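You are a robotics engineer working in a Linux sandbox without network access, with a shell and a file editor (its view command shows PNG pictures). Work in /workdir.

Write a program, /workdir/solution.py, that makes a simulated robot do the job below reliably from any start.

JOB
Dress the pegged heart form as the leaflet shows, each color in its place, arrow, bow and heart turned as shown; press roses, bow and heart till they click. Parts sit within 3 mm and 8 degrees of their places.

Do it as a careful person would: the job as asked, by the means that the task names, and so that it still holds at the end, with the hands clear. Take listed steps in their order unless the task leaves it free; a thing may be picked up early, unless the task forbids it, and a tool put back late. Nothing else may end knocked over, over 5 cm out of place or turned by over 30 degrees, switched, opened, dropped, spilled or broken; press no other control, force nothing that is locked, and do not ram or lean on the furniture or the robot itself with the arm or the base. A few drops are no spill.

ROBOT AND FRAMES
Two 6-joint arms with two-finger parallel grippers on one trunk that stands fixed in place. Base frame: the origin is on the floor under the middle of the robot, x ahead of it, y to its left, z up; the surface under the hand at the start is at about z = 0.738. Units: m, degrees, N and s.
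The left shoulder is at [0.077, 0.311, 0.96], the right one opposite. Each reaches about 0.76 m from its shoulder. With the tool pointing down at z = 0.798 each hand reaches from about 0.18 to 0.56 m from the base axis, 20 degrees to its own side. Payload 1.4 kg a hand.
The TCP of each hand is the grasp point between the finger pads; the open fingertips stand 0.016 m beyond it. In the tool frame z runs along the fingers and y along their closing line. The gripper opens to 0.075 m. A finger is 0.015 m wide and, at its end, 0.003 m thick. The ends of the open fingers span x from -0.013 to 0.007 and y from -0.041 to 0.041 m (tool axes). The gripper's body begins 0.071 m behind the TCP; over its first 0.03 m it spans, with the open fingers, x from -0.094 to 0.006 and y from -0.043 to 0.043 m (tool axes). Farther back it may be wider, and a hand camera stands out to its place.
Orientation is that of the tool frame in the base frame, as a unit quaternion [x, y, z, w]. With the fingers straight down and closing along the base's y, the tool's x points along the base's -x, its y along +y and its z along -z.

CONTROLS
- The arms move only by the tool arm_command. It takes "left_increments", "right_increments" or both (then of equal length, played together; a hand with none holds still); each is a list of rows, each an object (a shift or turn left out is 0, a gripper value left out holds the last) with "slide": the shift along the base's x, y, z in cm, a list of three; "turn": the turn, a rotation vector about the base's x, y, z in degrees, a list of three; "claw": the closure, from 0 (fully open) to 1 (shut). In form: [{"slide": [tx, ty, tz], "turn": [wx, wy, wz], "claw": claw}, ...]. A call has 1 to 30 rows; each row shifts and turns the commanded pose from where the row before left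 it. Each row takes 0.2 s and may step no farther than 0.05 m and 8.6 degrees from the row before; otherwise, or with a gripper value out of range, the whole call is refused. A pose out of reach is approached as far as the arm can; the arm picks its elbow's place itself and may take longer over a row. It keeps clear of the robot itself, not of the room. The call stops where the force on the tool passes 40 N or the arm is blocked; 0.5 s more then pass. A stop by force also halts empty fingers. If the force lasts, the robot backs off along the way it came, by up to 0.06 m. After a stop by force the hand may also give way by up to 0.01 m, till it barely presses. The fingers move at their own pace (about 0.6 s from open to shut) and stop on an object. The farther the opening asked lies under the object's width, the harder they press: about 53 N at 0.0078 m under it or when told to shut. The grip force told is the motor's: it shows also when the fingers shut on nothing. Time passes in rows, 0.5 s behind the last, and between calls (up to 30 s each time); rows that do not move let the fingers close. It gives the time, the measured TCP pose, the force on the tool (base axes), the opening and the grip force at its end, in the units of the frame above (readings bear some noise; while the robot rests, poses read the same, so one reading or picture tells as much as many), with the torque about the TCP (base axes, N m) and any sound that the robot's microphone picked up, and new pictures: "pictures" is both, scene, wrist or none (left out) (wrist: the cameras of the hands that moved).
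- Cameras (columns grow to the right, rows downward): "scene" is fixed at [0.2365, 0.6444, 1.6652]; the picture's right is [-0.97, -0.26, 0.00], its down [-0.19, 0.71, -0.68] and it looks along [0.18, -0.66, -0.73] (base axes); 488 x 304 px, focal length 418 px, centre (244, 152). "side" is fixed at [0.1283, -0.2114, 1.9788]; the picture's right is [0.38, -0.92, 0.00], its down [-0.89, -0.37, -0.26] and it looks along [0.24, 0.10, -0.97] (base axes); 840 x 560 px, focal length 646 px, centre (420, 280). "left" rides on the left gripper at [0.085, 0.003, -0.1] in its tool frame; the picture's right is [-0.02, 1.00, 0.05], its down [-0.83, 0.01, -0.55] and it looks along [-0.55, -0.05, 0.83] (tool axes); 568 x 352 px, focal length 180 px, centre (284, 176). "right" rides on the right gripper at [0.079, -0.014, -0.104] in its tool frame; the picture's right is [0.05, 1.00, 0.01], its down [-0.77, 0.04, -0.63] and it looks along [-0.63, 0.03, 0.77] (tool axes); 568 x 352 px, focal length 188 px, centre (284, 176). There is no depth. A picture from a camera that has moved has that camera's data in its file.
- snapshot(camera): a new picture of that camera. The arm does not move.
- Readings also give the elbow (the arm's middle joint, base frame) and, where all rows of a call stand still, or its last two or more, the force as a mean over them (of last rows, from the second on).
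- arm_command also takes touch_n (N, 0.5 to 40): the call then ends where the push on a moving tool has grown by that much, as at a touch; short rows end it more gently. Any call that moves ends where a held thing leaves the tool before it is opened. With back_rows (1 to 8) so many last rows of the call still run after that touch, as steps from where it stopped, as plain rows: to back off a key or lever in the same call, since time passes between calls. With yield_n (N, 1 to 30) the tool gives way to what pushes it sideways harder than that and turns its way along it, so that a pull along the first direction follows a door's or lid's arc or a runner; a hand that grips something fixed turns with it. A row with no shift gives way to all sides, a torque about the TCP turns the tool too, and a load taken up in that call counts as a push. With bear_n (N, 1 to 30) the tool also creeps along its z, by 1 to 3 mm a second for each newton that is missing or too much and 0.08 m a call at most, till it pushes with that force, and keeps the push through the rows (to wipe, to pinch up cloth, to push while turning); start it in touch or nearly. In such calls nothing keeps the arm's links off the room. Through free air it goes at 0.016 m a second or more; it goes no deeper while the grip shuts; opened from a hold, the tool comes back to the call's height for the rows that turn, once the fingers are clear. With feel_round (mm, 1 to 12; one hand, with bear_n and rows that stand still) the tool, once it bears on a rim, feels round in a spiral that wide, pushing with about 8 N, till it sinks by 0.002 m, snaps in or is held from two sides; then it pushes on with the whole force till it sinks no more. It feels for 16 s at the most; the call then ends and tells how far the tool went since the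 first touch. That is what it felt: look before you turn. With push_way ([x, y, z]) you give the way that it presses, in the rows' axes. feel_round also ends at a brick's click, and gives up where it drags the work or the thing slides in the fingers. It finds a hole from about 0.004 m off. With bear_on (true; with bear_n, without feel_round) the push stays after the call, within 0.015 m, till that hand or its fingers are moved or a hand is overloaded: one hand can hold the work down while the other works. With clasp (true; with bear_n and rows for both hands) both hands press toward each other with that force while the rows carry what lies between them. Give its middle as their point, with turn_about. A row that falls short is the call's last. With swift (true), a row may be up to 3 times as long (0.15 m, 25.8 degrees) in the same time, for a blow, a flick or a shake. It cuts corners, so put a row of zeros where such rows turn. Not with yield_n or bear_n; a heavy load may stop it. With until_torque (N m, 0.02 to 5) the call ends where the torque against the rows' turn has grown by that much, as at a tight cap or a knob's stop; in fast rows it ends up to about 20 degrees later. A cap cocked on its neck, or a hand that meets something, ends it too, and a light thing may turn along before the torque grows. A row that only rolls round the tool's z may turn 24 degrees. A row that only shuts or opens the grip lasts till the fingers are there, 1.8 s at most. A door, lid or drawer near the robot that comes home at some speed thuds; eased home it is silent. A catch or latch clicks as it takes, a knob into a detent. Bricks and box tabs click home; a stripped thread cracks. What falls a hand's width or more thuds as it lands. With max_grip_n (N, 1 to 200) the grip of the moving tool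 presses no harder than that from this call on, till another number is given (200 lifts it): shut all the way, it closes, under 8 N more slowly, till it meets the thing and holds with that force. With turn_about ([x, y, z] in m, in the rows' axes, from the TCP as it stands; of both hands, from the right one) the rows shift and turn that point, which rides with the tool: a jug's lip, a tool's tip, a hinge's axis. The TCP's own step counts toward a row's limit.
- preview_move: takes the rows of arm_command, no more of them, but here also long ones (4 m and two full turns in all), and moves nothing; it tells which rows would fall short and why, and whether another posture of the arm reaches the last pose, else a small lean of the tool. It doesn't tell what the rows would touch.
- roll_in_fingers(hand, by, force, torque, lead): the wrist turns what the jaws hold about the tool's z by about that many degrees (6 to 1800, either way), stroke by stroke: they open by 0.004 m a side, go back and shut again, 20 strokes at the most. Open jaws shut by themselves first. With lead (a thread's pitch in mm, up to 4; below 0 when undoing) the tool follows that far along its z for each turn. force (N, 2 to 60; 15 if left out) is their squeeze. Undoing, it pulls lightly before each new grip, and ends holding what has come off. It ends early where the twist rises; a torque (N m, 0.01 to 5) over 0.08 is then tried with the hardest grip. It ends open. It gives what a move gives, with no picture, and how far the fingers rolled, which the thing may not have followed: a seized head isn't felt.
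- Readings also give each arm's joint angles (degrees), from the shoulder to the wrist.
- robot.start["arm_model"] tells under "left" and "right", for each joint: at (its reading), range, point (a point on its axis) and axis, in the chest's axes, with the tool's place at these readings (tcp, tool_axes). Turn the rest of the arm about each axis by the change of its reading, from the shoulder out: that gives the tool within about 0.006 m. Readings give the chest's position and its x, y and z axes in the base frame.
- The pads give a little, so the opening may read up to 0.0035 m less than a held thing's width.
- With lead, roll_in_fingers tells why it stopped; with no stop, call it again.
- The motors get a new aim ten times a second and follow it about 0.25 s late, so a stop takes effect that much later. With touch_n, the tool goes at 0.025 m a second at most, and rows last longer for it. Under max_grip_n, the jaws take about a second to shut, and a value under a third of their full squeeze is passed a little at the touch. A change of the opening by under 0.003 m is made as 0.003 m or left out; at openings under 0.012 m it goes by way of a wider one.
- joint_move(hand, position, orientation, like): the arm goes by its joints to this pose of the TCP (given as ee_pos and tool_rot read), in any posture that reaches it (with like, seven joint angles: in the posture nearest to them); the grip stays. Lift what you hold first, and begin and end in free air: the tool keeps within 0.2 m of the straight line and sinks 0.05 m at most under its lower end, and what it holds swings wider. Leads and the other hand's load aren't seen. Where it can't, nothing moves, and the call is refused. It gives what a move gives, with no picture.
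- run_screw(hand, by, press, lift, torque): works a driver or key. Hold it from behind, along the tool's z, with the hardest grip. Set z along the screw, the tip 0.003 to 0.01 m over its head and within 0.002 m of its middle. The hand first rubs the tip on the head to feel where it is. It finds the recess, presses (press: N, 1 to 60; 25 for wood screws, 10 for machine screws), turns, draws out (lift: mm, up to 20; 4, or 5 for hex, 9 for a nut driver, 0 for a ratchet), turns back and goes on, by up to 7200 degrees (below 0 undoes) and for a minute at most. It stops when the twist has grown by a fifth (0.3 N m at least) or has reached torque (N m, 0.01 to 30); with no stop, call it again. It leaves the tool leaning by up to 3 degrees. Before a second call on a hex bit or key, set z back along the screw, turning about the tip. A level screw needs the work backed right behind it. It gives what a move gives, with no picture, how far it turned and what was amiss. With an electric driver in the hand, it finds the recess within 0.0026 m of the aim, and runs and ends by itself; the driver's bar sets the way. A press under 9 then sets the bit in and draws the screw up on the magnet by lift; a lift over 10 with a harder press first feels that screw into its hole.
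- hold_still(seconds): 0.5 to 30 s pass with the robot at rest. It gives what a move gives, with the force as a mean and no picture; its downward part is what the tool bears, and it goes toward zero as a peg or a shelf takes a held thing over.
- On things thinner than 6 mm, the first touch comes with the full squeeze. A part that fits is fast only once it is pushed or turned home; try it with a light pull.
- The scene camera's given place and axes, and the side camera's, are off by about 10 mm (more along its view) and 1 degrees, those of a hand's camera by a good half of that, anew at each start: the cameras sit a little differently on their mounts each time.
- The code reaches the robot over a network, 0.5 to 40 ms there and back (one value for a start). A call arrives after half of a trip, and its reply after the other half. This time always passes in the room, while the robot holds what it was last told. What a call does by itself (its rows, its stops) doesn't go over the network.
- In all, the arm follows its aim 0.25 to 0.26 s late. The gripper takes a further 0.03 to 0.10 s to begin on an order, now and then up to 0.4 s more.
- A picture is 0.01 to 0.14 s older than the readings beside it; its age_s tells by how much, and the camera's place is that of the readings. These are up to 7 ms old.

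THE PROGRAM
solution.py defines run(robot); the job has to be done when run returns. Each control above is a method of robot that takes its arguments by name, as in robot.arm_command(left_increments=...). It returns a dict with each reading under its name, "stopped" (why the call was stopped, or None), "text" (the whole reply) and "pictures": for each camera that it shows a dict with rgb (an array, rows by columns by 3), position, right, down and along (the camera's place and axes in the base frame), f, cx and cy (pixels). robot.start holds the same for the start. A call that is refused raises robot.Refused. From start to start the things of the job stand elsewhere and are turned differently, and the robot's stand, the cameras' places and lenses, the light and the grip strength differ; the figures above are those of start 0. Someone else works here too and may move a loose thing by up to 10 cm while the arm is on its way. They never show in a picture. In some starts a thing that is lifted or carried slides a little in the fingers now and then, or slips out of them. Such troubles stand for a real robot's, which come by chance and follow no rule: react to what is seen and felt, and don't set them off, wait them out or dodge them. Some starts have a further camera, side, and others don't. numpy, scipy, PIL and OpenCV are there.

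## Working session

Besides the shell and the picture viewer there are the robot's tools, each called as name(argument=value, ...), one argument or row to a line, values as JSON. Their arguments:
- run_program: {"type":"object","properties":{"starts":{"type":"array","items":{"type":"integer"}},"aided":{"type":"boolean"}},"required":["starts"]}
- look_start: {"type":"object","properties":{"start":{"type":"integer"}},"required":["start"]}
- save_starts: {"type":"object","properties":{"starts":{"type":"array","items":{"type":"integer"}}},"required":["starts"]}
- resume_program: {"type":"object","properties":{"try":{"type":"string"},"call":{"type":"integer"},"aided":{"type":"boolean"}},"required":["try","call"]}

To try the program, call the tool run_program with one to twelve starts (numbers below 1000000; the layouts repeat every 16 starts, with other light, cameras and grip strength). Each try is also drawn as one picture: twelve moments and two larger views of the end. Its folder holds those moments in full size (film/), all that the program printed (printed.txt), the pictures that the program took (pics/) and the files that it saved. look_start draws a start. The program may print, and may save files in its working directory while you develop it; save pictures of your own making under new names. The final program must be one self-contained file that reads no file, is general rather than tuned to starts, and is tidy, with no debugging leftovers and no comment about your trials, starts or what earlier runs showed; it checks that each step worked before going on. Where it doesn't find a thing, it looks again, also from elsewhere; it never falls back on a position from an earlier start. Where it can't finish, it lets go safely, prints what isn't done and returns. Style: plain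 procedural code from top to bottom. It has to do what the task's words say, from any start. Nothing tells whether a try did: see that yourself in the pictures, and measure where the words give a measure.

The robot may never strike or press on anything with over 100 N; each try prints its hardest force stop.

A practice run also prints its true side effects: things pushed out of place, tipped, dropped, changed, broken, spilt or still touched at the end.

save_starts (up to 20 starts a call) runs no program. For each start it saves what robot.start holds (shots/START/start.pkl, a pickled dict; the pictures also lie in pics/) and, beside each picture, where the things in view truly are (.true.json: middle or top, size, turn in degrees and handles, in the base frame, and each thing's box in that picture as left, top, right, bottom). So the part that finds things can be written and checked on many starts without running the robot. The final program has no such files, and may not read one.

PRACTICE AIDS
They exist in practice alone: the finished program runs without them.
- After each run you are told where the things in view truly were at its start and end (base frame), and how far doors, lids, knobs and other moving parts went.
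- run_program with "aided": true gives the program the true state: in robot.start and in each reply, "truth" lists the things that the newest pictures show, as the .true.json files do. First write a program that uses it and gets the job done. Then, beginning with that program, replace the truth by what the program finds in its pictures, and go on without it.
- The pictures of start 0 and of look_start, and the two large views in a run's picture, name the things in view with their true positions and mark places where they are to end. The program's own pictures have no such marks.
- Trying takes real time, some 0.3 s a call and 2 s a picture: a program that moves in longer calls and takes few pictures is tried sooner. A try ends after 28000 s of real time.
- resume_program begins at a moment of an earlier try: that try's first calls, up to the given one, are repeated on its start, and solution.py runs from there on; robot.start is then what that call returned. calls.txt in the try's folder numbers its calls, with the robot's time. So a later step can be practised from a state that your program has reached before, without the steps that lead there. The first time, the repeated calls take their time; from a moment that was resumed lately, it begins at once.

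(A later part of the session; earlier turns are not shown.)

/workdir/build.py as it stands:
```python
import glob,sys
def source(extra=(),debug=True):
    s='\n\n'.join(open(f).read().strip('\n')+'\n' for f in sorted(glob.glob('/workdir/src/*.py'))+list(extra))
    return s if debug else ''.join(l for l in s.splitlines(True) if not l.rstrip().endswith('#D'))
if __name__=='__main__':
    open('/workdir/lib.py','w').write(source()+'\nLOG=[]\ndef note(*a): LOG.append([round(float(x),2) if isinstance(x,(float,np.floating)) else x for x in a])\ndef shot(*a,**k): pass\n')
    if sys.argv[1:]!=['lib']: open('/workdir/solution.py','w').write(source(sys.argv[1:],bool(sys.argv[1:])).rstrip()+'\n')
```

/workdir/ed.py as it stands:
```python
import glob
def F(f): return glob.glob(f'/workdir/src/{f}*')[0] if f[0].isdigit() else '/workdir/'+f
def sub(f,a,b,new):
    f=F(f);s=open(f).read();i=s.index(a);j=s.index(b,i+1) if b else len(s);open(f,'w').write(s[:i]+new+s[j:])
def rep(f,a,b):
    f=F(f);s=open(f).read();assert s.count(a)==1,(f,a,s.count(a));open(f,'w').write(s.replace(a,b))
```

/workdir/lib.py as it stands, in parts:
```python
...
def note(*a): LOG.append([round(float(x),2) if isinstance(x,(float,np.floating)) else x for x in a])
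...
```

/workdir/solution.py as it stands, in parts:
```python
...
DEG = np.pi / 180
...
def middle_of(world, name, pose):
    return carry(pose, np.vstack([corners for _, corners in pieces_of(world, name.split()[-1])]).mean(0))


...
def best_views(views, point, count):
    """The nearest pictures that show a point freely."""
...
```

```bash
cd /workdir && cp -r src src_v12pre && python3 build.py && python3 lint.py; diff -r src_v11 src; grep -n -i -B1 -A2 "empty slice" runs/051_start7014/printed.txt | cut -c1-200 | head -20; ls -ld --time-style=full-iso runs/044_* runs/051_* | awk '{print $6,$7,$9}'
```

```text
2231 lines; max len 120
[]
unused []
undefined set()
diff -r src_v11/15_shapes.py src/15_shapes.py
53c53
< SIDE_LEANS = {"rose": 62 * DEG, "heart": 90 * DEG}
---
> SIDE_LEANS = {"rose": 62 * DEG, "heart": 90 * DEG, "bow": 0}
80a81
> LEVEL = 5 * DEG    # a part that leans more is laid down anew before it goes on the form
diff -r src_v11/50_parts.py src/50_parts.py
98,100c98,101
<     """Whether pictures show a hole in the upper face of a heart that lies flat, so that it is upside down."""
<     top = carry(pose, UP * MIDDLES["heart"] * world["scale"] * MM) + UP * MIDDLES["heart"] * MM
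<     middle, ring = (top + layers(points, 0) * MM for points in (np.vstack([circle(1), circle(3)]), circle(7)))
---
>     """Whether pictures show a hole in the upper face of the heart, so that it is upside down."""
>     height = MIDDLES["heart"] * world["scale"] * (1 + np.sign(pose[2, 2]))
>     middle, ring = (carry(pose, layers(points, height) * MM) for points in (np.r_[circle(1), circle(3)], circle(7)))
>     views = [view for view in views if sample(view["free"], project(view, ring)).min() > 0.9][:3]
102,103c103
<               / (1 + np.percentile(sample(view["rgb"], project(view, ring))[:, 0], 20))
<               for view in best_views(views, top, 3)]
---
>               / (1 + np.percentile(sample(view["rgb"], project(view, ring))[:, 0], 20)) for view in views]
105c105
<     return np.median(shades or [1]) < 0.8
---
>     return np.minimum(shades or [1], 1).mean() < 0.8
119,123c119,126
<     """The view without the parts that stand in front of this one, or that look like it."""
<     def distance(each):
<         return norm(each["pose"][:2, 3] - view["camera"][:2, 3])
<     return hidden_by(world, view, [each for each in world["parts"] if each is not part and each["kind"] != "arrow" and (
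<         distance(each) < distance(part) or MATERIALS[each["name"]] == MATERIALS[part["name"]])], 1)
---
>     """The view without the parts that stand in front of this one, span it, or look like it."""
>     def hides(other):
>         if other["kind"] == "arrow":
>             return other["pose"][2, 3] > middle_of(world, part["name"], part["pose"])[2] + 5 * MM
>         nearer = norm(other["pose"][:3, 3] - eye) < norm(part["pose"][:3, 3] - eye)
>         return nearer or MATERIALS[other["name"]] == MATERIALS[part["name"]]
>     eye = view["camera"][:3, 3]
>     return hidden_by(world, view, [other for other in world["parts"] if other is not part and hides(other)], 1)
diff -r src_v11/55_find.py src/55_find.py
139c139
<     """Tells from pictures how the flat part near a pose lies; the heart may stand on edge or lie upside down."""
---
>     """Tells from pictures how the flat part near a pose lies on the ground; the heart may stand on edge."""
149,151c149,181
<     point = carry(guess, middle)
<     pose, _ = best_fit(map(tried, [np.eye(3)] + HEART_ON_EDGE * (kind == "heart")))
<     if kind == "heart" and lean(pose) < 15 * DEG and shows_hole(world, views, pose):
---
>     point, views = carry(guess, middle), [unhidden(world, view, dict(name=kind, pose=guess)) for view in views]
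>     return best_fit(map(tried, [np.eye(3)] + HEART_ON_EDGE * (kind == "heart")))[0]
> 
> 
> def askew_fits(world, kind, guess, views):
>     """The ways in which, by the pictures, a flat part may lie that has fallen on the form or on other parts."""
>     def likeliest(starts, reach):
>         fits = [fit_colours(world, kind, start, views, reach, 0.05 * np.eye(3)) for start in starts]
>         return [fit[0] for fit in sorted(fits, key=lambda fit: -fit[2])]
>     pose = likeliest([raised(guess, height) for height in (0, 0.02, 0.04)], 0.02)[0]
>     views = [unhidden(world, view, dict(name=kind, pose=pose)) for view in views]
>     turns = (Rotation.from_euler("xyz", box((-30, 0, 30), (-8, 0, 8), (0, 180)) * DEG) if kind == "arrow"
>              else Rotation.from_quat(world["chance"].normal(0, [0.7, 0.7, 1, 1], (600, 4))))
>     middle, spread = middle_of(world, kind, np.eye(4)), np.repeat([5 * MM, 15 * DEG], 3)
>     starts = likeliest([pose @ frame(middle, turn) @ frame(-middle) for turn in turns.as_matrix()], 0.008)
>     return [fit_part(world, kind, start, views, spread, (6, 4, 4, 3, 3))[0] for start in [pose] + starts[:24]]
> 
> 
> def settle(world, kind, guess, views):
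>     """Tells from pictures how the flat part near a pose lies."""
>     def merit(pose):
>         seen = [unhidden(world, view, dict(name=kind, pose=pose)) for view in views]
>         shares = [fit_part(world, kind, pose, [view], np.repeat([2 * MM, 0.5 * DEG], 3), (3, 1.5))[1] for view in seen]
>         return np.mean(shares) + fit_colours(world, kind, pose, seen, 0.004)[1] - 0.03 * lean(pose)
>     pose = settle_flat(world, kind, guess, views)
>     others = blocks_of("form", world["form"], world["scale"]) + part_blocks(world, world["parts"])
>     if views and gaps_to(others, part_balls(kind, pose, world["scale"])).min() < 3 * MM:
>         fits = [(each, merit(each)) for each in askew_fits(world, kind, guess, views)]
>         note("askew", [(round(lean(p) / DEG), round(float(s), 2)) for p, s in [(pose, merit(pose))] + sorted(fits, key=lambda f: -f[1])[:7]])  #D
>         aloft = abs((middle_of(world, kind, best_fit(fits)[0]) - middle_of(world, kind, pose))[2]) > 5 * MM
>         pose = best_fit(fits + [(pose, merit(pose) + (-0.1 if aloft else 0.1))])[0]
>     views = [unhidden(world, view, dict(name=kind, pose=pose)) for view in views]
>     if kind == "heart" and abs(pose[2, 2]) > 0.6 and shows_hole(world, views, pose) != (pose[2, 2] < 0):
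156,160c186,194
< def candidates(world, views, name, count):
<     """Poses at which the pictures show one of so many loose parts that look like this one, the surest first."""
<     kind, size = name.split()[-1], world["scale"] * MM
<     views = [hidden_by(world, view, world["parts"], 1) for view in views]
<     if kind == "rose":
---
> def look_alikes(world, name):
>     """The known parts that could be taken for this one."""
>     return [part for part in world["parts"] if "rose" in name or MATERIALS[part["name"]] == MATERIALS[name]]
> 
> 
> def likeness(world, views, name):
>     """For each cell of the table, how much the pictures show of a part like this one, and at which yaw."""
>     size = world["scale"] * MM
>     if "rose" in name:
163,170c197,210
<         scores, turns = np.max([match_outline(image, [layers(circle(18), 0) * size], [0], 0.008, 0.01)
<                                 for image in images], 0)
<     else:
<         shown, step = {"arrow": ("white", 2), "bow": ("teal", 10), "heart": ("scarlet", 10)}[kind]
<         scores, turns = match_outline(top_view(views, [shown], world["board"] + 9 * size)[0],
<                                       [corners for _, corners in pieces_of(world, kind)],
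<                                       np.arange(0, 180 if kind == "arrow" else 360, step) * DEG, 0.003, 0.01)
<     taken = [carry(part["pose"], corners) for part in world["parts"] for _, corners in pieces_of(world, part["kind"])]
---
>         return np.max([match_outline(image, [layers(circle(18), 0) * size], [0], 0.008, 0.01) for image in images], 0)
>     shown, step = {"arrow": ("white", 2), "bow": ("teal", 10), "heart": ("scarlet", 10)}[name]
>     images = [top_view(views, [shown], world["board"] + height * size)[0] for height in (9, 35, 60)]
>     image = np.where(form_footprint(world, 0), np.max(images, 0), images[0])
>     yaws = np.arange(0, 180 if name == "arrow" else 360, step) * DEG
>     return match_outline(image, [corners for _, corners in pieces_of(world, name)], yaws, 0.003, 0.01)
> 
> 
> def candidates(world, views, name, count):
>     """Poses at which the pictures show one of so many loose parts that look like this one, the surest first."""
>     kind, known = name.split()[-1], look_alikes(world, name)
>     views = [hidden_by(world, view, known, 1) for view in views]
>     scores, turns = likeness(world, views, name)
>     taken = [carry(part["pose"], corners) for part in known for _, corners in pieces_of(world, part["kind"])]
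184c224,225
<             pose = settle_flat(world, kind, pose, seen)
---
>             pose = settle(world, kind, pose, seen)
>             seen = [unhidden(world, view, dict(name=name, pose=pose)) for view in seen]
diff -r src_v11/60_plan.py src/60_plan.py
7c7,8
<                    ((0, 9), 4, 90, 51, 0.8)],
---
>                    ((0, 9), 4, 90, 51, 0.8), ((0, 9.7), 6, 67, 49, 12), ((0, 9.7), 6, -67, 49, 12),
>                    ((-8.5, -0.4), 6, 20.7, 48, 14), ((8.5, -0.4), 6, -20.7, 48, 14)],
14c15,16
< BANKS = {"form": (0,), "heart": (0,), "bow": (0, 15, -15, 20, -20), "arrow": (0, 9, -9)}
---
> BANKS = {"form": (0,), "heart": (0, 10, -10), "bow": (0, 15, -15, 20, -20), "arrow": (0, 9, -9)}
> FLAT_TILT = 50 * DEG    # tilted beyond this, the hand reaches farthest, but only what stands high above the ground
22,24c24,26
< def rose_facings(world, arm, pose, flat):
<     """Ways to face a rose: the point to grip, the hand's heading, the width there, and a cost."""
<     by_socket, along = flat and lean(pose) > 115 * DEG, np.arctan2(pose[1, 2], pose[0, 2])
---
> def rose_facings(world, arm, pose, tilt):
>     """Ways to face a rose: the point to grip, the hand's rotation, the width there, and a cost."""
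>     by_socket, along = tilt > FLAT_TILT and lean(pose) > 115 * DEG, np.arctan2(pose[1, 2], pose[0, 2])
28c30
<         return [(point, yaw, width, 0) for yaw in yaws_at(arm, point)]
---
>         return [(point, tool_turn(yaw, tilt), width, 0) for yaw in yaws_at(arm, point)]
30c32,33
<     return [(point, yaw, 58, 8) for yaw in yaws_at(arm, point)] + [(point, along + yaw, width, 0) for yaw in (0, np.pi)]
---
>     return ([(point, tool_turn(yaw, tilt), 58, 8) for yaw in yaws_at(arm, point)]
>             + [(point, tool_turn(along + yaw, tilt), width, 0) for yaw in (0, np.pi)])
33,38c36,43
< def heart_facings(world, pose, tilt):
<     """The same for a heart that stands on edge or lies upside down; only a well tilted hand can turn it over."""
<     for (x, y), _, yaw, width, cost in GRIPS["heart"]:
<         line = pose @ frame(np.array([x, y, MIDDLES["heart"]]) * world["scale"] * MM, spin(2, (yaw + 90) * DEG))
<         if abs(line[2, 0]) < 0.2 and abs(tilt) > 27 * DEG:
<             yield from ((line[:3, 3], heading(line) + turn * DEG, width, cost) for turn in (90, -90))
---
> def flat_facings(world, kind, pose, tilt):
>     """The same for a flat part that stands on edge or lies upside down; only a well tilted hand can turn it over."""
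>     for ((x, y), _, yaw, width, cost), turn, bank in itertools.product(GRIPS[kind], (90, -90), BANKS[kind]):
>         line = pose @ frame(np.array([x, y, MIDDLES[kind]]) * world["scale"] * MM, spin(2, (yaw + turn) * DEG))
>         slope = np.sign(line[2, 0]) * max(np.arcsin(abs(line[2, 0])) / DEG - 12, 0)
>         if abs(slope + bank) < 30:
>             facing = tool_turn(heading(line) - 90 * DEG, tilt, (slope + bank) * DEG)
>             yield line[:3, 3], facing, width, cost + abs(bank) + 20 * (abs(tilt) < 27 * DEG)
54d58
<         flat = tilt > 50 * DEG    # so the hand reaches farthest, but only what stands high above the ground
56,59c60,62
<         facings = rose_facings(world, arm, pose, flat) if kind == "rose" else heart_facings(world, pose, tilt)
<         for point, yaw, width, cost in facings:
<             tool = frame(point + [np.clip(PLATE_FRONT + 0.02 - point[0], 0, 4 * MM), 0, 0], tool_turn(yaw, tilt))
<             tool = tool @ frame(-depth * UP)
---
>         facings = rose_facings(world, arm, pose, tilt) if kind == "rose" else flat_facings(world, kind, pose, tilt)
>         for point, turn, width, cost in facings:
>             tool = frame(point + [np.clip(PLATE_FRONT + 0.02 - point[0], 0, 4 * MM), 0, 0], turn) @ frame(-depth * UP)
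62c65
<             yield tool @ frame(away * sunk / (tool[2, :3] @ away)), width * size, cost + 10 * flat
---
>             yield tool @ frame(away * sunk / (tool[2, :3] @ away)), width * size, cost + 10 * (tilt > FLAT_TILT)
161c164
<     for arm in world["arms"].values() if lean(pose) < 15 * DEG else ():
---
>     for arm in world["arms"].values() if lean(pose) < LEVEL else ():
215c218
<     if lean(pose) > 15 * DEG:
---
>     if lean(pose) > LEVEL:
diff -r src_v11/70_handle.py src/70_handle.py
23c23
<     level = lean(pose) < 15 * DEG
---
>     level = lean(pose) < LEVEL
71c71
<     """Lifts the held part, after drawing it out from under whatever overhangs it."""
---
>     """Lifts the held part, after drawing or twisting it out from under whatever overhangs it."""
73,74c73,76
<     balls = np.vstack([hand_balls(tool, arm["width"]), part_balls(part["kind"], part["pose"], world["scale"])])
<     enough = np.minimum(gaps_to(blocks, balls) - 1 * MM, 4 * MM)
---
> 
>     def gaps_at(pose):
>         return gaps_to(blocks, np.vstack([hand_balls(pose, arm["width"]),
>                                           part_balls(part["kind"], pose @ arm["grip"], world["scale"])]))
77,80c79,84
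<         ways = [step / 2] + [step + (withdrawn(tool, height) - tool)[:3, 3] for height in np.linspace(0, 0.04, 6)]
<         gaps = np.min([gaps_to(blocks, balls + np.r_[way, 0]) for way in ways], 0)
<         return (enough - gaps).clip(0).sum() + 0.1 * norm(step)
<     step = min(np.vstack([np.zeros(3), turned((0.015, 0.003), (0.03, 0.003))[::2]]), key=crowding)
---
>         ways = [nudged(tool, step / 2)] + [withdrawn(nudged(tool, step), height) for height in np.linspace(0, 0.04, 6)]
>         return (enough - np.min(list(map(gaps_at, ways)), 0)).clip(0).sum() + 0.1 * norm(step * np.repeat([1, 0.04], 3))
>     enough = np.minimum(gaps_at(tool) - 1 * MM, 4 * MM)
>     steps = [np.zeros(6)] + [np.r_[shift, 0, 0, 0] for shift in turned((0.015, 0.003), (0.03, 0.003))[::2]]
>     twists = [np.r_[0, 0, 0.003, 0, 0, turn * DEG] for turn in (25, -25, 45, -45) if part["kind"] == "bow"]
>     step = min(steps + [each for each in twists if joint_room(readings_for(arm, nudged(tool, each))) > 0], key=crowding)
82,84c86,93
<         note("drawn out", step / MM)  #D
<         glide(arm, frame(step) @ tool, 0.007, rest=0)
<     glide(arm, frame(step) @ withdrawn(tool, 0.04), rest=0)
---
>         note("drawn out", show(step), crowding(step), crowding(steps[0]))  #D
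>         glide(arm, nudged(tool, step), 0.007, rest=0)
>     for height in (0.04, 0.07):
>         glide(arm, withdrawn(nudged(tool, step), height), rest=0)
>         note("lifted", (chain(arm, arm["aim"])[0][2, 3] - chain(arm, arm["joints"])[0][2, 3]) / MM)  #D
>         if chain(arm, arm["aim"])[0][2, 3] - chain(arm, arm["joints"])[0][2, 3] < 0.02:
>             return
>     raise RuntimeError("the " + part["name"] + " is caught on something")
115c124
<     if arm["width"] < 8 * MM or (lean(part["pose"]) < 15 * DEG and abs(arm["width"] + MM - move["width"]) > 7 * MM):
---
>     if arm["width"] < 8 * MM or (lean(part["pose"]) < LEVEL and abs(arm["width"] + MM - move["width"]) > 7 * MM):
256c265
<     if max(lean(rest), lean(arm["origin"])) > 15 * DEG or not sight_part(world, look(arm), part, 0.016, wary=True):
---
>     if max(lean(rest), lean(arm["origin"])) > LEVEL or not sight_part(world, look(arm), part, 0.016, wary=True):
diff -r src_v11/80_job.py src/80_job.py
45c45
<     doubtful = [part for part in parts if lean(part["pose"]) > 15 * DEG and not part["seen close"]]
---
>     doubtful = [part for part in parts if lean(part["pose"]) > LEVEL and not part["seen close"]]
1-Trying again: dropped 6
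2:
numpy/_core/fromnumeric.py:3860: RuntimeWarning: Mean of empty slice.
3-  return _methods._mean(a, axis=axis, dtype=dtype,
4-
numpy/_core/_methods.py:144: RuntimeWarning: invalid value encountered in scalar divide
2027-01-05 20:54:28.609210169 runs/044_start6024
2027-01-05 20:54:28.617210170 runs/044_start6025
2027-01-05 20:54:28.613210169 runs/044_start6026
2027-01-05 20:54:28.609210169 runs/044_start6027
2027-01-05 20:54:28.617210170 runs/044_start6028
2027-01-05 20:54:28.621210170 runs/044_start6029
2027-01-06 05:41:48.562544690 runs/051_start7008
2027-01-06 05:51:15.886568618 runs/051_start7009
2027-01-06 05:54:01.410575600 runs/051_start7010
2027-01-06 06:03:34.762599783 runs/051_start7012
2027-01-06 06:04:28.910602067 runs/051_start7013
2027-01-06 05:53:55.830575365 runs/051_start7014
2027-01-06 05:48:32.194561714 runs/051_start7015
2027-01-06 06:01:22.338594198 runs/051_start7022
```

```bash
cd /workdir && grep -n -A12 "def pinkness" src/*.py | cut -d- -f2- | cut -c1-150; grep -n "pinkness\|SIDE_LEANS" src/*.py | cut -c1-170; sed -n 200,262p src/55_find.py; cat src/80_job.py; sed -n 175,292p src/60_plan.py; for r in 035 036 038; do ls -l --time-style=full-iso runs/${r}_*/printed.txt | awk '{print $7}' | sort | sed -n '1p;$p' | tr '\n' ' '; echo; done
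```

```text
src/55_find.py:233:def pinkness(world, views, pose):
234-    """The share of a pale bloom that is pink."""
235-    bloom = carry(pose, pieces_of(world, "rose")[1][1])
236-    masks = [(view, cover(view, [bloom]) * view["free"])
237-             for view in best_views(views, middle_of(world, "rose", pose), 5)]
238-    return np.median([(material(view, "pink") * mask).sum() / (1 + (material(view, "pale") * mask).sum())
239-                      for view, mask in masks])
240-
241-
242-def loose_parts(world):
243-    return [part for part in world["parts"] if "place" not in part]
244-
245-
src/15_shapes.py:53:SIDE_LEANS = {"rose": 62 * DEG, "heart": 90 * DEG, "bow": 0}
src/55_find.py:233:def pinkness(world, views, pose):
src/55_find.py:259:            name = names[int(len(names) > 1 and pinkness(world, views, pose) > 0.3)]
src/55_find.py:260:            len(names) > 1 and note("pinkness", pinkness(world, views, pose))  #D
src/60_plan.py:210:            rest = rotation_of(unit(np.cross(UP, held[:, 2])) * (upset * SIDE_LEANS[kind] - lean(held))) @ held
    image = np.where(form_footprint(world, 0), np.max(images, 0), images[0])
    yaws = np.arange(0, 180 if name == "arrow" else 360, step) * DEG
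    return match_outline(image, [corners for _, corners in pieces_of(world, name)], yaws, 0.003, 0.01)


def candidates(world, views, name, count):
    """Poses at which the pictures show one of so many loose parts that look like this one, the surest first."""
    kind, known = name.split()[-1], look_alikes(world, name)
    views = [hidden_by(world, view, known, 1) for view in views]
    scores, turns = likeness(world, views, name)
    taken = [carry(part["pose"], corners) for part in known for _, corners in pieces_of(world, part["kind"])]
    taken.append(carry(world["leaflet"], box((-LEAFLET_WIDTH / 2, LEAFLET_WIDTH / 2), (0.005, 0.5), (0,))))
    scores *= (footprint([world["table outline"]], margin=0.01) & footprint([world["board outline"]], margin=0.3)
               & ~footprint(taken, margin=0.005))
    found = [dict(kind=kind, pose=resting(world, kind, pose[:3, 3], pose[:3, :3]))
             for score, pose in peaks(scores, turns, 12 if kind == "rose" else 3, 0.034) if score > 0.25]
    for guess in found:
        pose = guess["pose"]
        seen = best_views(views, middle_of(world, name, pose), 6)
        if kind == "rose":
            rivals = [other for other in found[:count] if other is not guess]
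            seen = [hidden_by(world, view, rivals, 0) for view in seen]
            pose = settle_rose(world, name, pose[:3, 3], seen)
        else:
            pose = settle(world, kind, pose, seen)
            seen = [unhidden(world, view, dict(name=name, pose=pose)) for view in seen]
        agreement = fit_colours(world, name, pose, seen, 0.003)[1]
        note("found", name, pose[:3, 3] * 100, round(heading(pose) / DEG), round(lean(pose) / DEG), agreement)  #D
        others, core = part_blocks(world, world["parts"]), np.r_[middle_of(world, name, pose), 5 * MM][None]
        if agreement > 0.1 and not (kind == "rose" and others and gaps_to(others, core).min() < 0):
            yield pose


def pinkness(world, views, pose):
    """The share of a pale bloom that is pink."""
    bloom = carry(pose, pieces_of(world, "rose")[1][1])
    masks = [(view, cover(view, [bloom]) * view["free"])
             for view in best_views(views, middle_of(world, "rose", pose), 5)]
    return np.median([(material(view, "pink") * mask).sum() / (1 + (material(view, "pale") * mask).sum())
                      for view, mask in masks])


def loose_parts(world):
    return [part for part in world["parts"] if "place" not in part]


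def forget(world, parts):
    world["parts"] = [part for part in world["parts"] if not any(part is each for each in parts)]


def lacking(world, name):
    return sum(step[0] == name for step in STEPS) - sum(part["name"] == name for part in world["parts"])


def find_parts(world, views):
    """Finds the parts whose whereabouts are not known."""
    for names in (["arrow"], ["bow"], ["heart"], ["red rose"], ["cream rose", "pink rose"]):
        poses = candidates(world, views, names[0], sum(lacking(world, name) for name in names))
        while any(lacking(world, name) for name in names) and (pose := next(poses, None)) is not None:
            name = names[int(len(names) > 1 and pinkness(world, views, pose) > 0.3)]
            len(names) > 1 and note("pinkness", pinkness(world, views, pose))  #D
            if lacking(world, name):
                world["parts"].append({"name": name, "kind": name.split()[-1], "pose": pose, "seen close": False})


# ---------------------------------------------------------------- the job

def is_done(world, step):
    return any(part.get("step") == step for part in world["parts"])


def relay(world, move):
    note("===== relay", describe(move), move["goal"][:2, 3] * 100, lean(move["goal"]) / DEG)  #D
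    if pick(world, move):
        set_down(world, move["arm"], move["goal"], move["rest"])


def make_way(world, parts, target):
    """Brings one of these parts to where it can be taken better, or else clears a neighbour away."""
    neighbours = [each for each in loose_parts(world) if each["name"] != parts[0]["name"]
                  and norm(each["pose"][:3, 3] - parts[0]["pose"][:3, 3]) < 0.11]
    for part in parts + sorted(neighbours, key=lambda each: norm(each["pose"][:3, 3] - parts[0]["pose"][:3, 3])):
        if move := relay_move(world, part, target):
            return relay(world, move)
    raise RuntimeError("no way to take the " + parts[0]["name"])


def mount(world, move, step):
    """Seats the held part, lets it go and checks it. An arrow that is not down on its pegs stays a loose part."""
    part = move["part"]
    seat(world, move)
    part.update(step=step, place=place_of(world, step[1]))
    let_go(world, move["arm"])
    part["pose"], view = world["form"] @ part["place"], look(move["arm"])
    if is_astray(world, [view], part):
        if part["kind"] != "arrow":
            raise RuntimeError("the " + part["name"] + " is not seen in its place")
        part["pose"] = arrow_on_form(world, view, part, part["pose"])
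        del part["step"], part["place"]


def work_on(world, step):
    """Does the next thing that a step of the leaflet needs."""
    name, target = step[0], world["form"] @ place_of(world, step[1])
    parts = [part for part in loose_parts(world) if part["name"] == name]
    if not parts:
        raise RuntimeError("no " + name + " in sight")
    doubtful = [part for part in parts if lean(part["pose"]) > LEVEL and not part["seen close"]]
    move = min(filter(None, (direct_move(world, part, part["pose"], target) for part in parts)),
               key=lambda move: move["cost"], default=None)
    move and note("=====", describe(move))  #D
    if move is None and doubtful:
        look_again(world, doubtful[:1])
    elif move is None:
        make_way(world, parts, target)
    elif move["cost"] > 6 and (easier := relay_move(world, move["part"], target)) and easier["cost"] + 2 < move["cost"]:
        relay(world, easier)
    elif pick(world, move):
        mount(world, move, step)


def free_hands(world):
    """Puts down what a hand still holds, and lifts the hands clear."""
    for arm in world["arms"].values():
        part = arm["load"]
        if part and "place" not in part and arm["width"] > 8 * MM:
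            glide(arm, raised(arm["pose"], 0.04))
            set_down(world, arm, arm["origin"], arm["origin"])
        if arm["load"] or arm["pose"][2, 3] < world["table"] + 0.09:
            let_go(world, arm)


def explore(world):
    """Measures the arms and finds form, board, leaflet and parts."""
    views = get_bearings(world)
    map_room(world, views)
    find_parts(world, views)
    world["may slide"] = True


def look_over(world):
    """Looks at the finished work from several sides."""
    middle = world["form"][:3, 3]
    views = study(world, nearest_arm(world, middle), middle, 0.05, 5)
    astray = [part for part in world["parts"] if is_astray(world, views, part)]
    forget(world, astray)
    if astray:
        raise RuntimeError("the " + astray[0]["name"] + " is not in its place")


def dress_form(world):
    """Always works on the first of the leaflet's steps that is not done, and takes stock after every mishap.

    A mishap that comes again and again wears the patience out sooner."""
    patience, shaken, troubles = 110, False, []
    while patience > 0:
        patience -= 1
        try:
            if shaken:
                free_hands(world)
                take_stock(world)
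                shaken = False
            save_world(world)  #D
            if world["may slide"] and (slide := form_slide(world)):
                slide_form(world, *slide)
            world["may slide"] = False
            steps = [step for step in STEPS if not is_done(world, step)]
            if not steps:
                return look_over(world)
            work_on(world, steps[0])
        except world["mishaps"] as mishap:
            print("Trying again:", mishap)
            note("MISHAP", mishap)  #D
            troubles.append(str(mishap))
            patience, shaken = patience - 3 * troubles.count(str(mishap)), True
        for arm in world["arms"].values():
            arm["failures"] += [arm["plan"]] * (shaken and arm["plan"] is not None)
            arm["plan"] = None


def attempt(world, action, *arguments):
    """Tries an action up to three times. Tells whether it went through."""
    for _ in range(3):
        try:
            action(world, *arguments)
            return True
        except world["mishaps"] as mishap:
            print("Held up:", mishap)
    return False


def run(robot):
    robot = wrap_robot(robot)  #D
    world = dict(arms={name: new_arm(robot, name) for name in ("left", "right")}, furniture=[], parts=[],
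                 form=frame([0, 0, TABLE_HEIGHT + 0.028]), table=TABLE_HEIGHT + 0.04, doubts=0,
                 chance=np.random.default_rng(1), mishaps=(RuntimeError, robot.Refused))
    if attempt(world, explore):
        attempt(world, dress_form)
        attempt(world, free_hands)
    for arm in world["arms"].values():
        attempt(world, park, arm)
    undone = [step[0] for step in STEPS if not is_done(world, step)]
    print("Not done: " + ", ".join(undone) if undone else "The form is dressed.")


def free_spots(world, part):
    """Level poses on the board or the table with room round them for this part, in random order."""
    kind, chance = part["kind"], world["chance"]
    blocks = np.delete(obstacles(world, world["arms"]["left"], (part, *world["arms"].values())), TABLE_BLOCK, 0)
    low, high = world["board outline"].min(0) - 0.12, world["board outline"].max(0) + 0.12
    for point in layers(chance.uniform(low, high, (12000, 2)), 0):
        pose = frame(point + ground_height(world, point) * UP, spin(2, chance.uniform(0, 2 * np.pi)))
        balls = part_balls(kind, pose, world["scale"])
        rim = cv2.convexHull(np.float32(balls[:, :2]))[:, 0]
        on_board = depth_in(world["board outline"], point) > (0.035 if kind == "rose" else 0.05)
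        beside = all(depth_in(world["board outline"], corner) < -0.012 for corner in rim)
        on_table = all(depth_in(world["table outline"], corner) > 0.05 for corner in rim)
        if (on_board or beside) and on_table and gaps_to(blocks, balls).min() > 0.022:
            yield pose


def laying(world, arm, blocks, part, grip, width, spot):
    """The best way to set a held part down at a spot: the cost, its pose when let go, and that in which it will lie.

    A part on its side is set upright and one that is upset is put on its side, or else it is laid as it lay."""
    kind, point = part["kind"], spot[:3, 3]
    if kind != "rose" and lean(part["pose"]) < 45 * DEG:
        return awkwardness(arm, blocks, spot @ inv(grip), width), spot, spot
    upset, slant = lean(part["pose"]) > 115 * DEG, slant_of(grip)
    pose = resting(world, kind, point, (spot @ part["pose"])[:3, :3])
    ways = [(awkwardness(arm, blocks, raised(pose, 2 * MM) @ inv(grip), width) + 12, pose, pose)]
    tilts = np.sign(slant) * (np.array([48, 42, 36, 30]) * DEG if upset else abs(slant) - np.array([0, 6]) * DEG)
    for tilt, turn in itertools.product(tilts, np.arange(-100, 101, 25) * DEG):
        held = tool_turn(bearing(arm, point) + turn, tilt) @ grip[:3, :3]
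        if lean(held) < (103 if upset else 12) * DEG:
            pose = resting(world, kind, point, held)
            cost = awkwardness(arm, blocks, raised(pose, 2 * MM) @ inv(grip), width)
            cost += (lean(pose) / (80 * DEG)) ** 6 if upset else lean(pose) / (4 * DEG)
            rest = rotation_of(unit(np.cross(UP, held[:, 2])) * (upset * SIDE_LEANS[kind] - lean(held))) @ held
            cost += 5 * (kind == "heart" and upset and max(face[2] @ rest[2] for face in HEART_ON_EDGE) < 0.98)
            ways.append((cost, pose, resting(world, kind, point, rest)))
    return min(ways, key=lambda way: way[0])


def onward_cost(world, part, pose, target):
    """How hard it will be to go on with a part that lies so."""
    if lean(pose) > LEVEL:
        return min([cost + (slant_of(inv(tool) @ pose) / (30 * DEG)) ** 2 for arm in world["arms"].values()
                    for cost, tool, _ in holds(world, arm, part, pose)], default=np.inf)
    move = direct_move(world, part, pose, target)
    if move:
        return move["cost"]
    off = between(pose, target)
    return 30 + 30 * norm(off[:3]) + 10 * abs(off[5]) * (part["kind"] != "rose")


def relay_move(world, part, target):
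    """The best way to put a part down where it can be taken better, or None."""
    pose, takings, moves = part["pose"], [], []
    for arm in world["arms"].values():
        blocks = obstacles(world, arm, (part, *world["arms"].values()))
        takings += [(cost, arm, blocks, tool, width) for cost, tool, width in holds(world, arm, part, pose)[:25]]
    for spot in itertools.islice(free_spots(world, part), 250 if takings else 0):
        best = dict(cost=np.inf)
        for cost, arm, blocks, tool, width in sorted(takings, key=lambda taking: taking[0]):
            if cost + 1 < best["cost"] and norm((spot[:3, 3] - arm["base"])[:2]) < 0.66:
                extra, goal, rest = laying(world, arm, blocks, part, grip_on(part["kind"], tool, pose), width, spot)
                if cost + extra < best["cost"]:
                    best = dict(cost=cost + extra, arm=arm, part=part, hold=inv(pose) @ tool, width=width,
                                goal=goal, rest=rest)
        least = min([move["cost"] for move in moves], default=np.inf)
        if best["cost"] < np.inf:
            best["cost"] += 2 * norm(spot[:3, 3] - part["pose"][:3, 3])
            best["cost"] += onward_cost(world, part, best["rest"], target) if best["cost"] < least else 0
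            moves.append(best)
        if len(moves) > max(20, 4 * least):
            break
    return min([move for move in moves if move["cost"] < np.inf], key=lambda move: move["cost"], default=None)


def place_of(world, spot):
    return frame(np.array(spot[:3]) * world["scale"] * MM, spin(2, spot[3]))


def least_cost(world, part, seating=False):
    """The cost of the best hold on a part, for picking it up or for seating it."""
    return min([cost + (handicap(world, arm, part["kind"], inv(tool) @ part["pose"]) if seating else 0)
                for arm in world["arms"].values() for cost, tool, _ in holds(world, arm, part, part["pose"])] + [100])


def hardship(world, enough=np.inf):
    """How hard it is to reach the worst place on the form, or the loose part that the dressed form hems in most."""
    parts = [dict(kind=name.split()[-1], pose=world["form"] @ place_of(world, spot)) for name, spot in STEPS]
    dressed, bare = dict(world, parts=parts[:-3]), dict(world, parts=[], form=raised(world["form"], 1))
    places = (least_cost(dict(world, parts=parts[:i]), parts[i], True) for i in reversed(range(len(parts))))
    neighbours = (3 + least_cost(dressed, part) - least_cost(bare, part) for part in world["parts"]
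                  if min(norm(part["pose"][:3, 3] - each["pose"][:3, 3]) for each in parts) < 0.18)
    worst = 0
    for cost in itertools.chain(places, neighbours):
        if (worst := max(worst, cost)) > enough:
            break
    return worst


def form_slide(world):
    """The best way to slide the form a little, where that eases the job: arm, hold and motion; or None."""
    best, moves = hardship(world) - 1, []
    things, shifts = world["furniture"] + part_blocks(world, world["parts"]), circle(0.032, count=12)
    for turn, shift in itertools.product((0, 18, -18), shifts) if best > 4.2 else ():
        halfway, form = (nudged(world["form"], share * np.r_[shift, 0, 0, 0, turn * DEG]) for share in (0.5, 1))
        after, motion = dict(world, form=form), form @ inv(world["form"])
        room = min(gaps_to(things, part_balls("form", pose, world["scale"])).min() for pose in (halfway, form))
        bother = abs(turn) / 20 + np.exp(-room / 0.02)
        if room > 0.012 and best - bother > 3 and (cost := hardship(after, best - bother) + bother) < best:
            for arm in world["arms"].values():
                blocks = obstacles(after, arm, world["arms"].values())
                for extra, tool, width in holds(world, arm, dict(kind="form"), world["form"]):
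                    if (extra := extra + awkwardness(arm, blocks, motion @ tool, width)) < 8:
                        best = cost
                        moves.append((3 * cost + extra, arm, inv(world["form"]) @ tool, motion))
    return min(moves, key=lambda move: move[0])[1:] if moves else None
15:12:08.210503076 15:24:01.974533181 
15:48:27.161364907 16:01:04.465018783 
16:39:55.104854805 17:45:45.475617858 
```

```bash
cd /workdir && cat > _e.py <<'EOF'
from ed import *
rep('15', '"heart": 90 * DEG, "bow": 0}', '"heart": 90 * DEG, "bow": 0, "arrow": 0}')
rep('55', '''        seen = best_views(views, middle_of(world, name, pose), 6)
        if kind == "rose":
            rivals''', '''        seen = best_views(views, middle_of(world, name, pose), 6)
        if not seen:
            continue
        if kind == "rose":
            rivals''')
rep('55', '''                      for view, mask in masks])


def loose_parts''', '''                      for view, mask in masks] or [0])


def loose_parts''')
EOF
python3 _e.py && python3 build.py && python3 lint.py && rm -rf src_v12pre && cp -r src src_v12 && cp solution.py final_v12.py && grep -c "#D\|note(\|truth" solution.py
```

```text
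2233 lines; max len 120
[]
unused []
undefined set()
0
```

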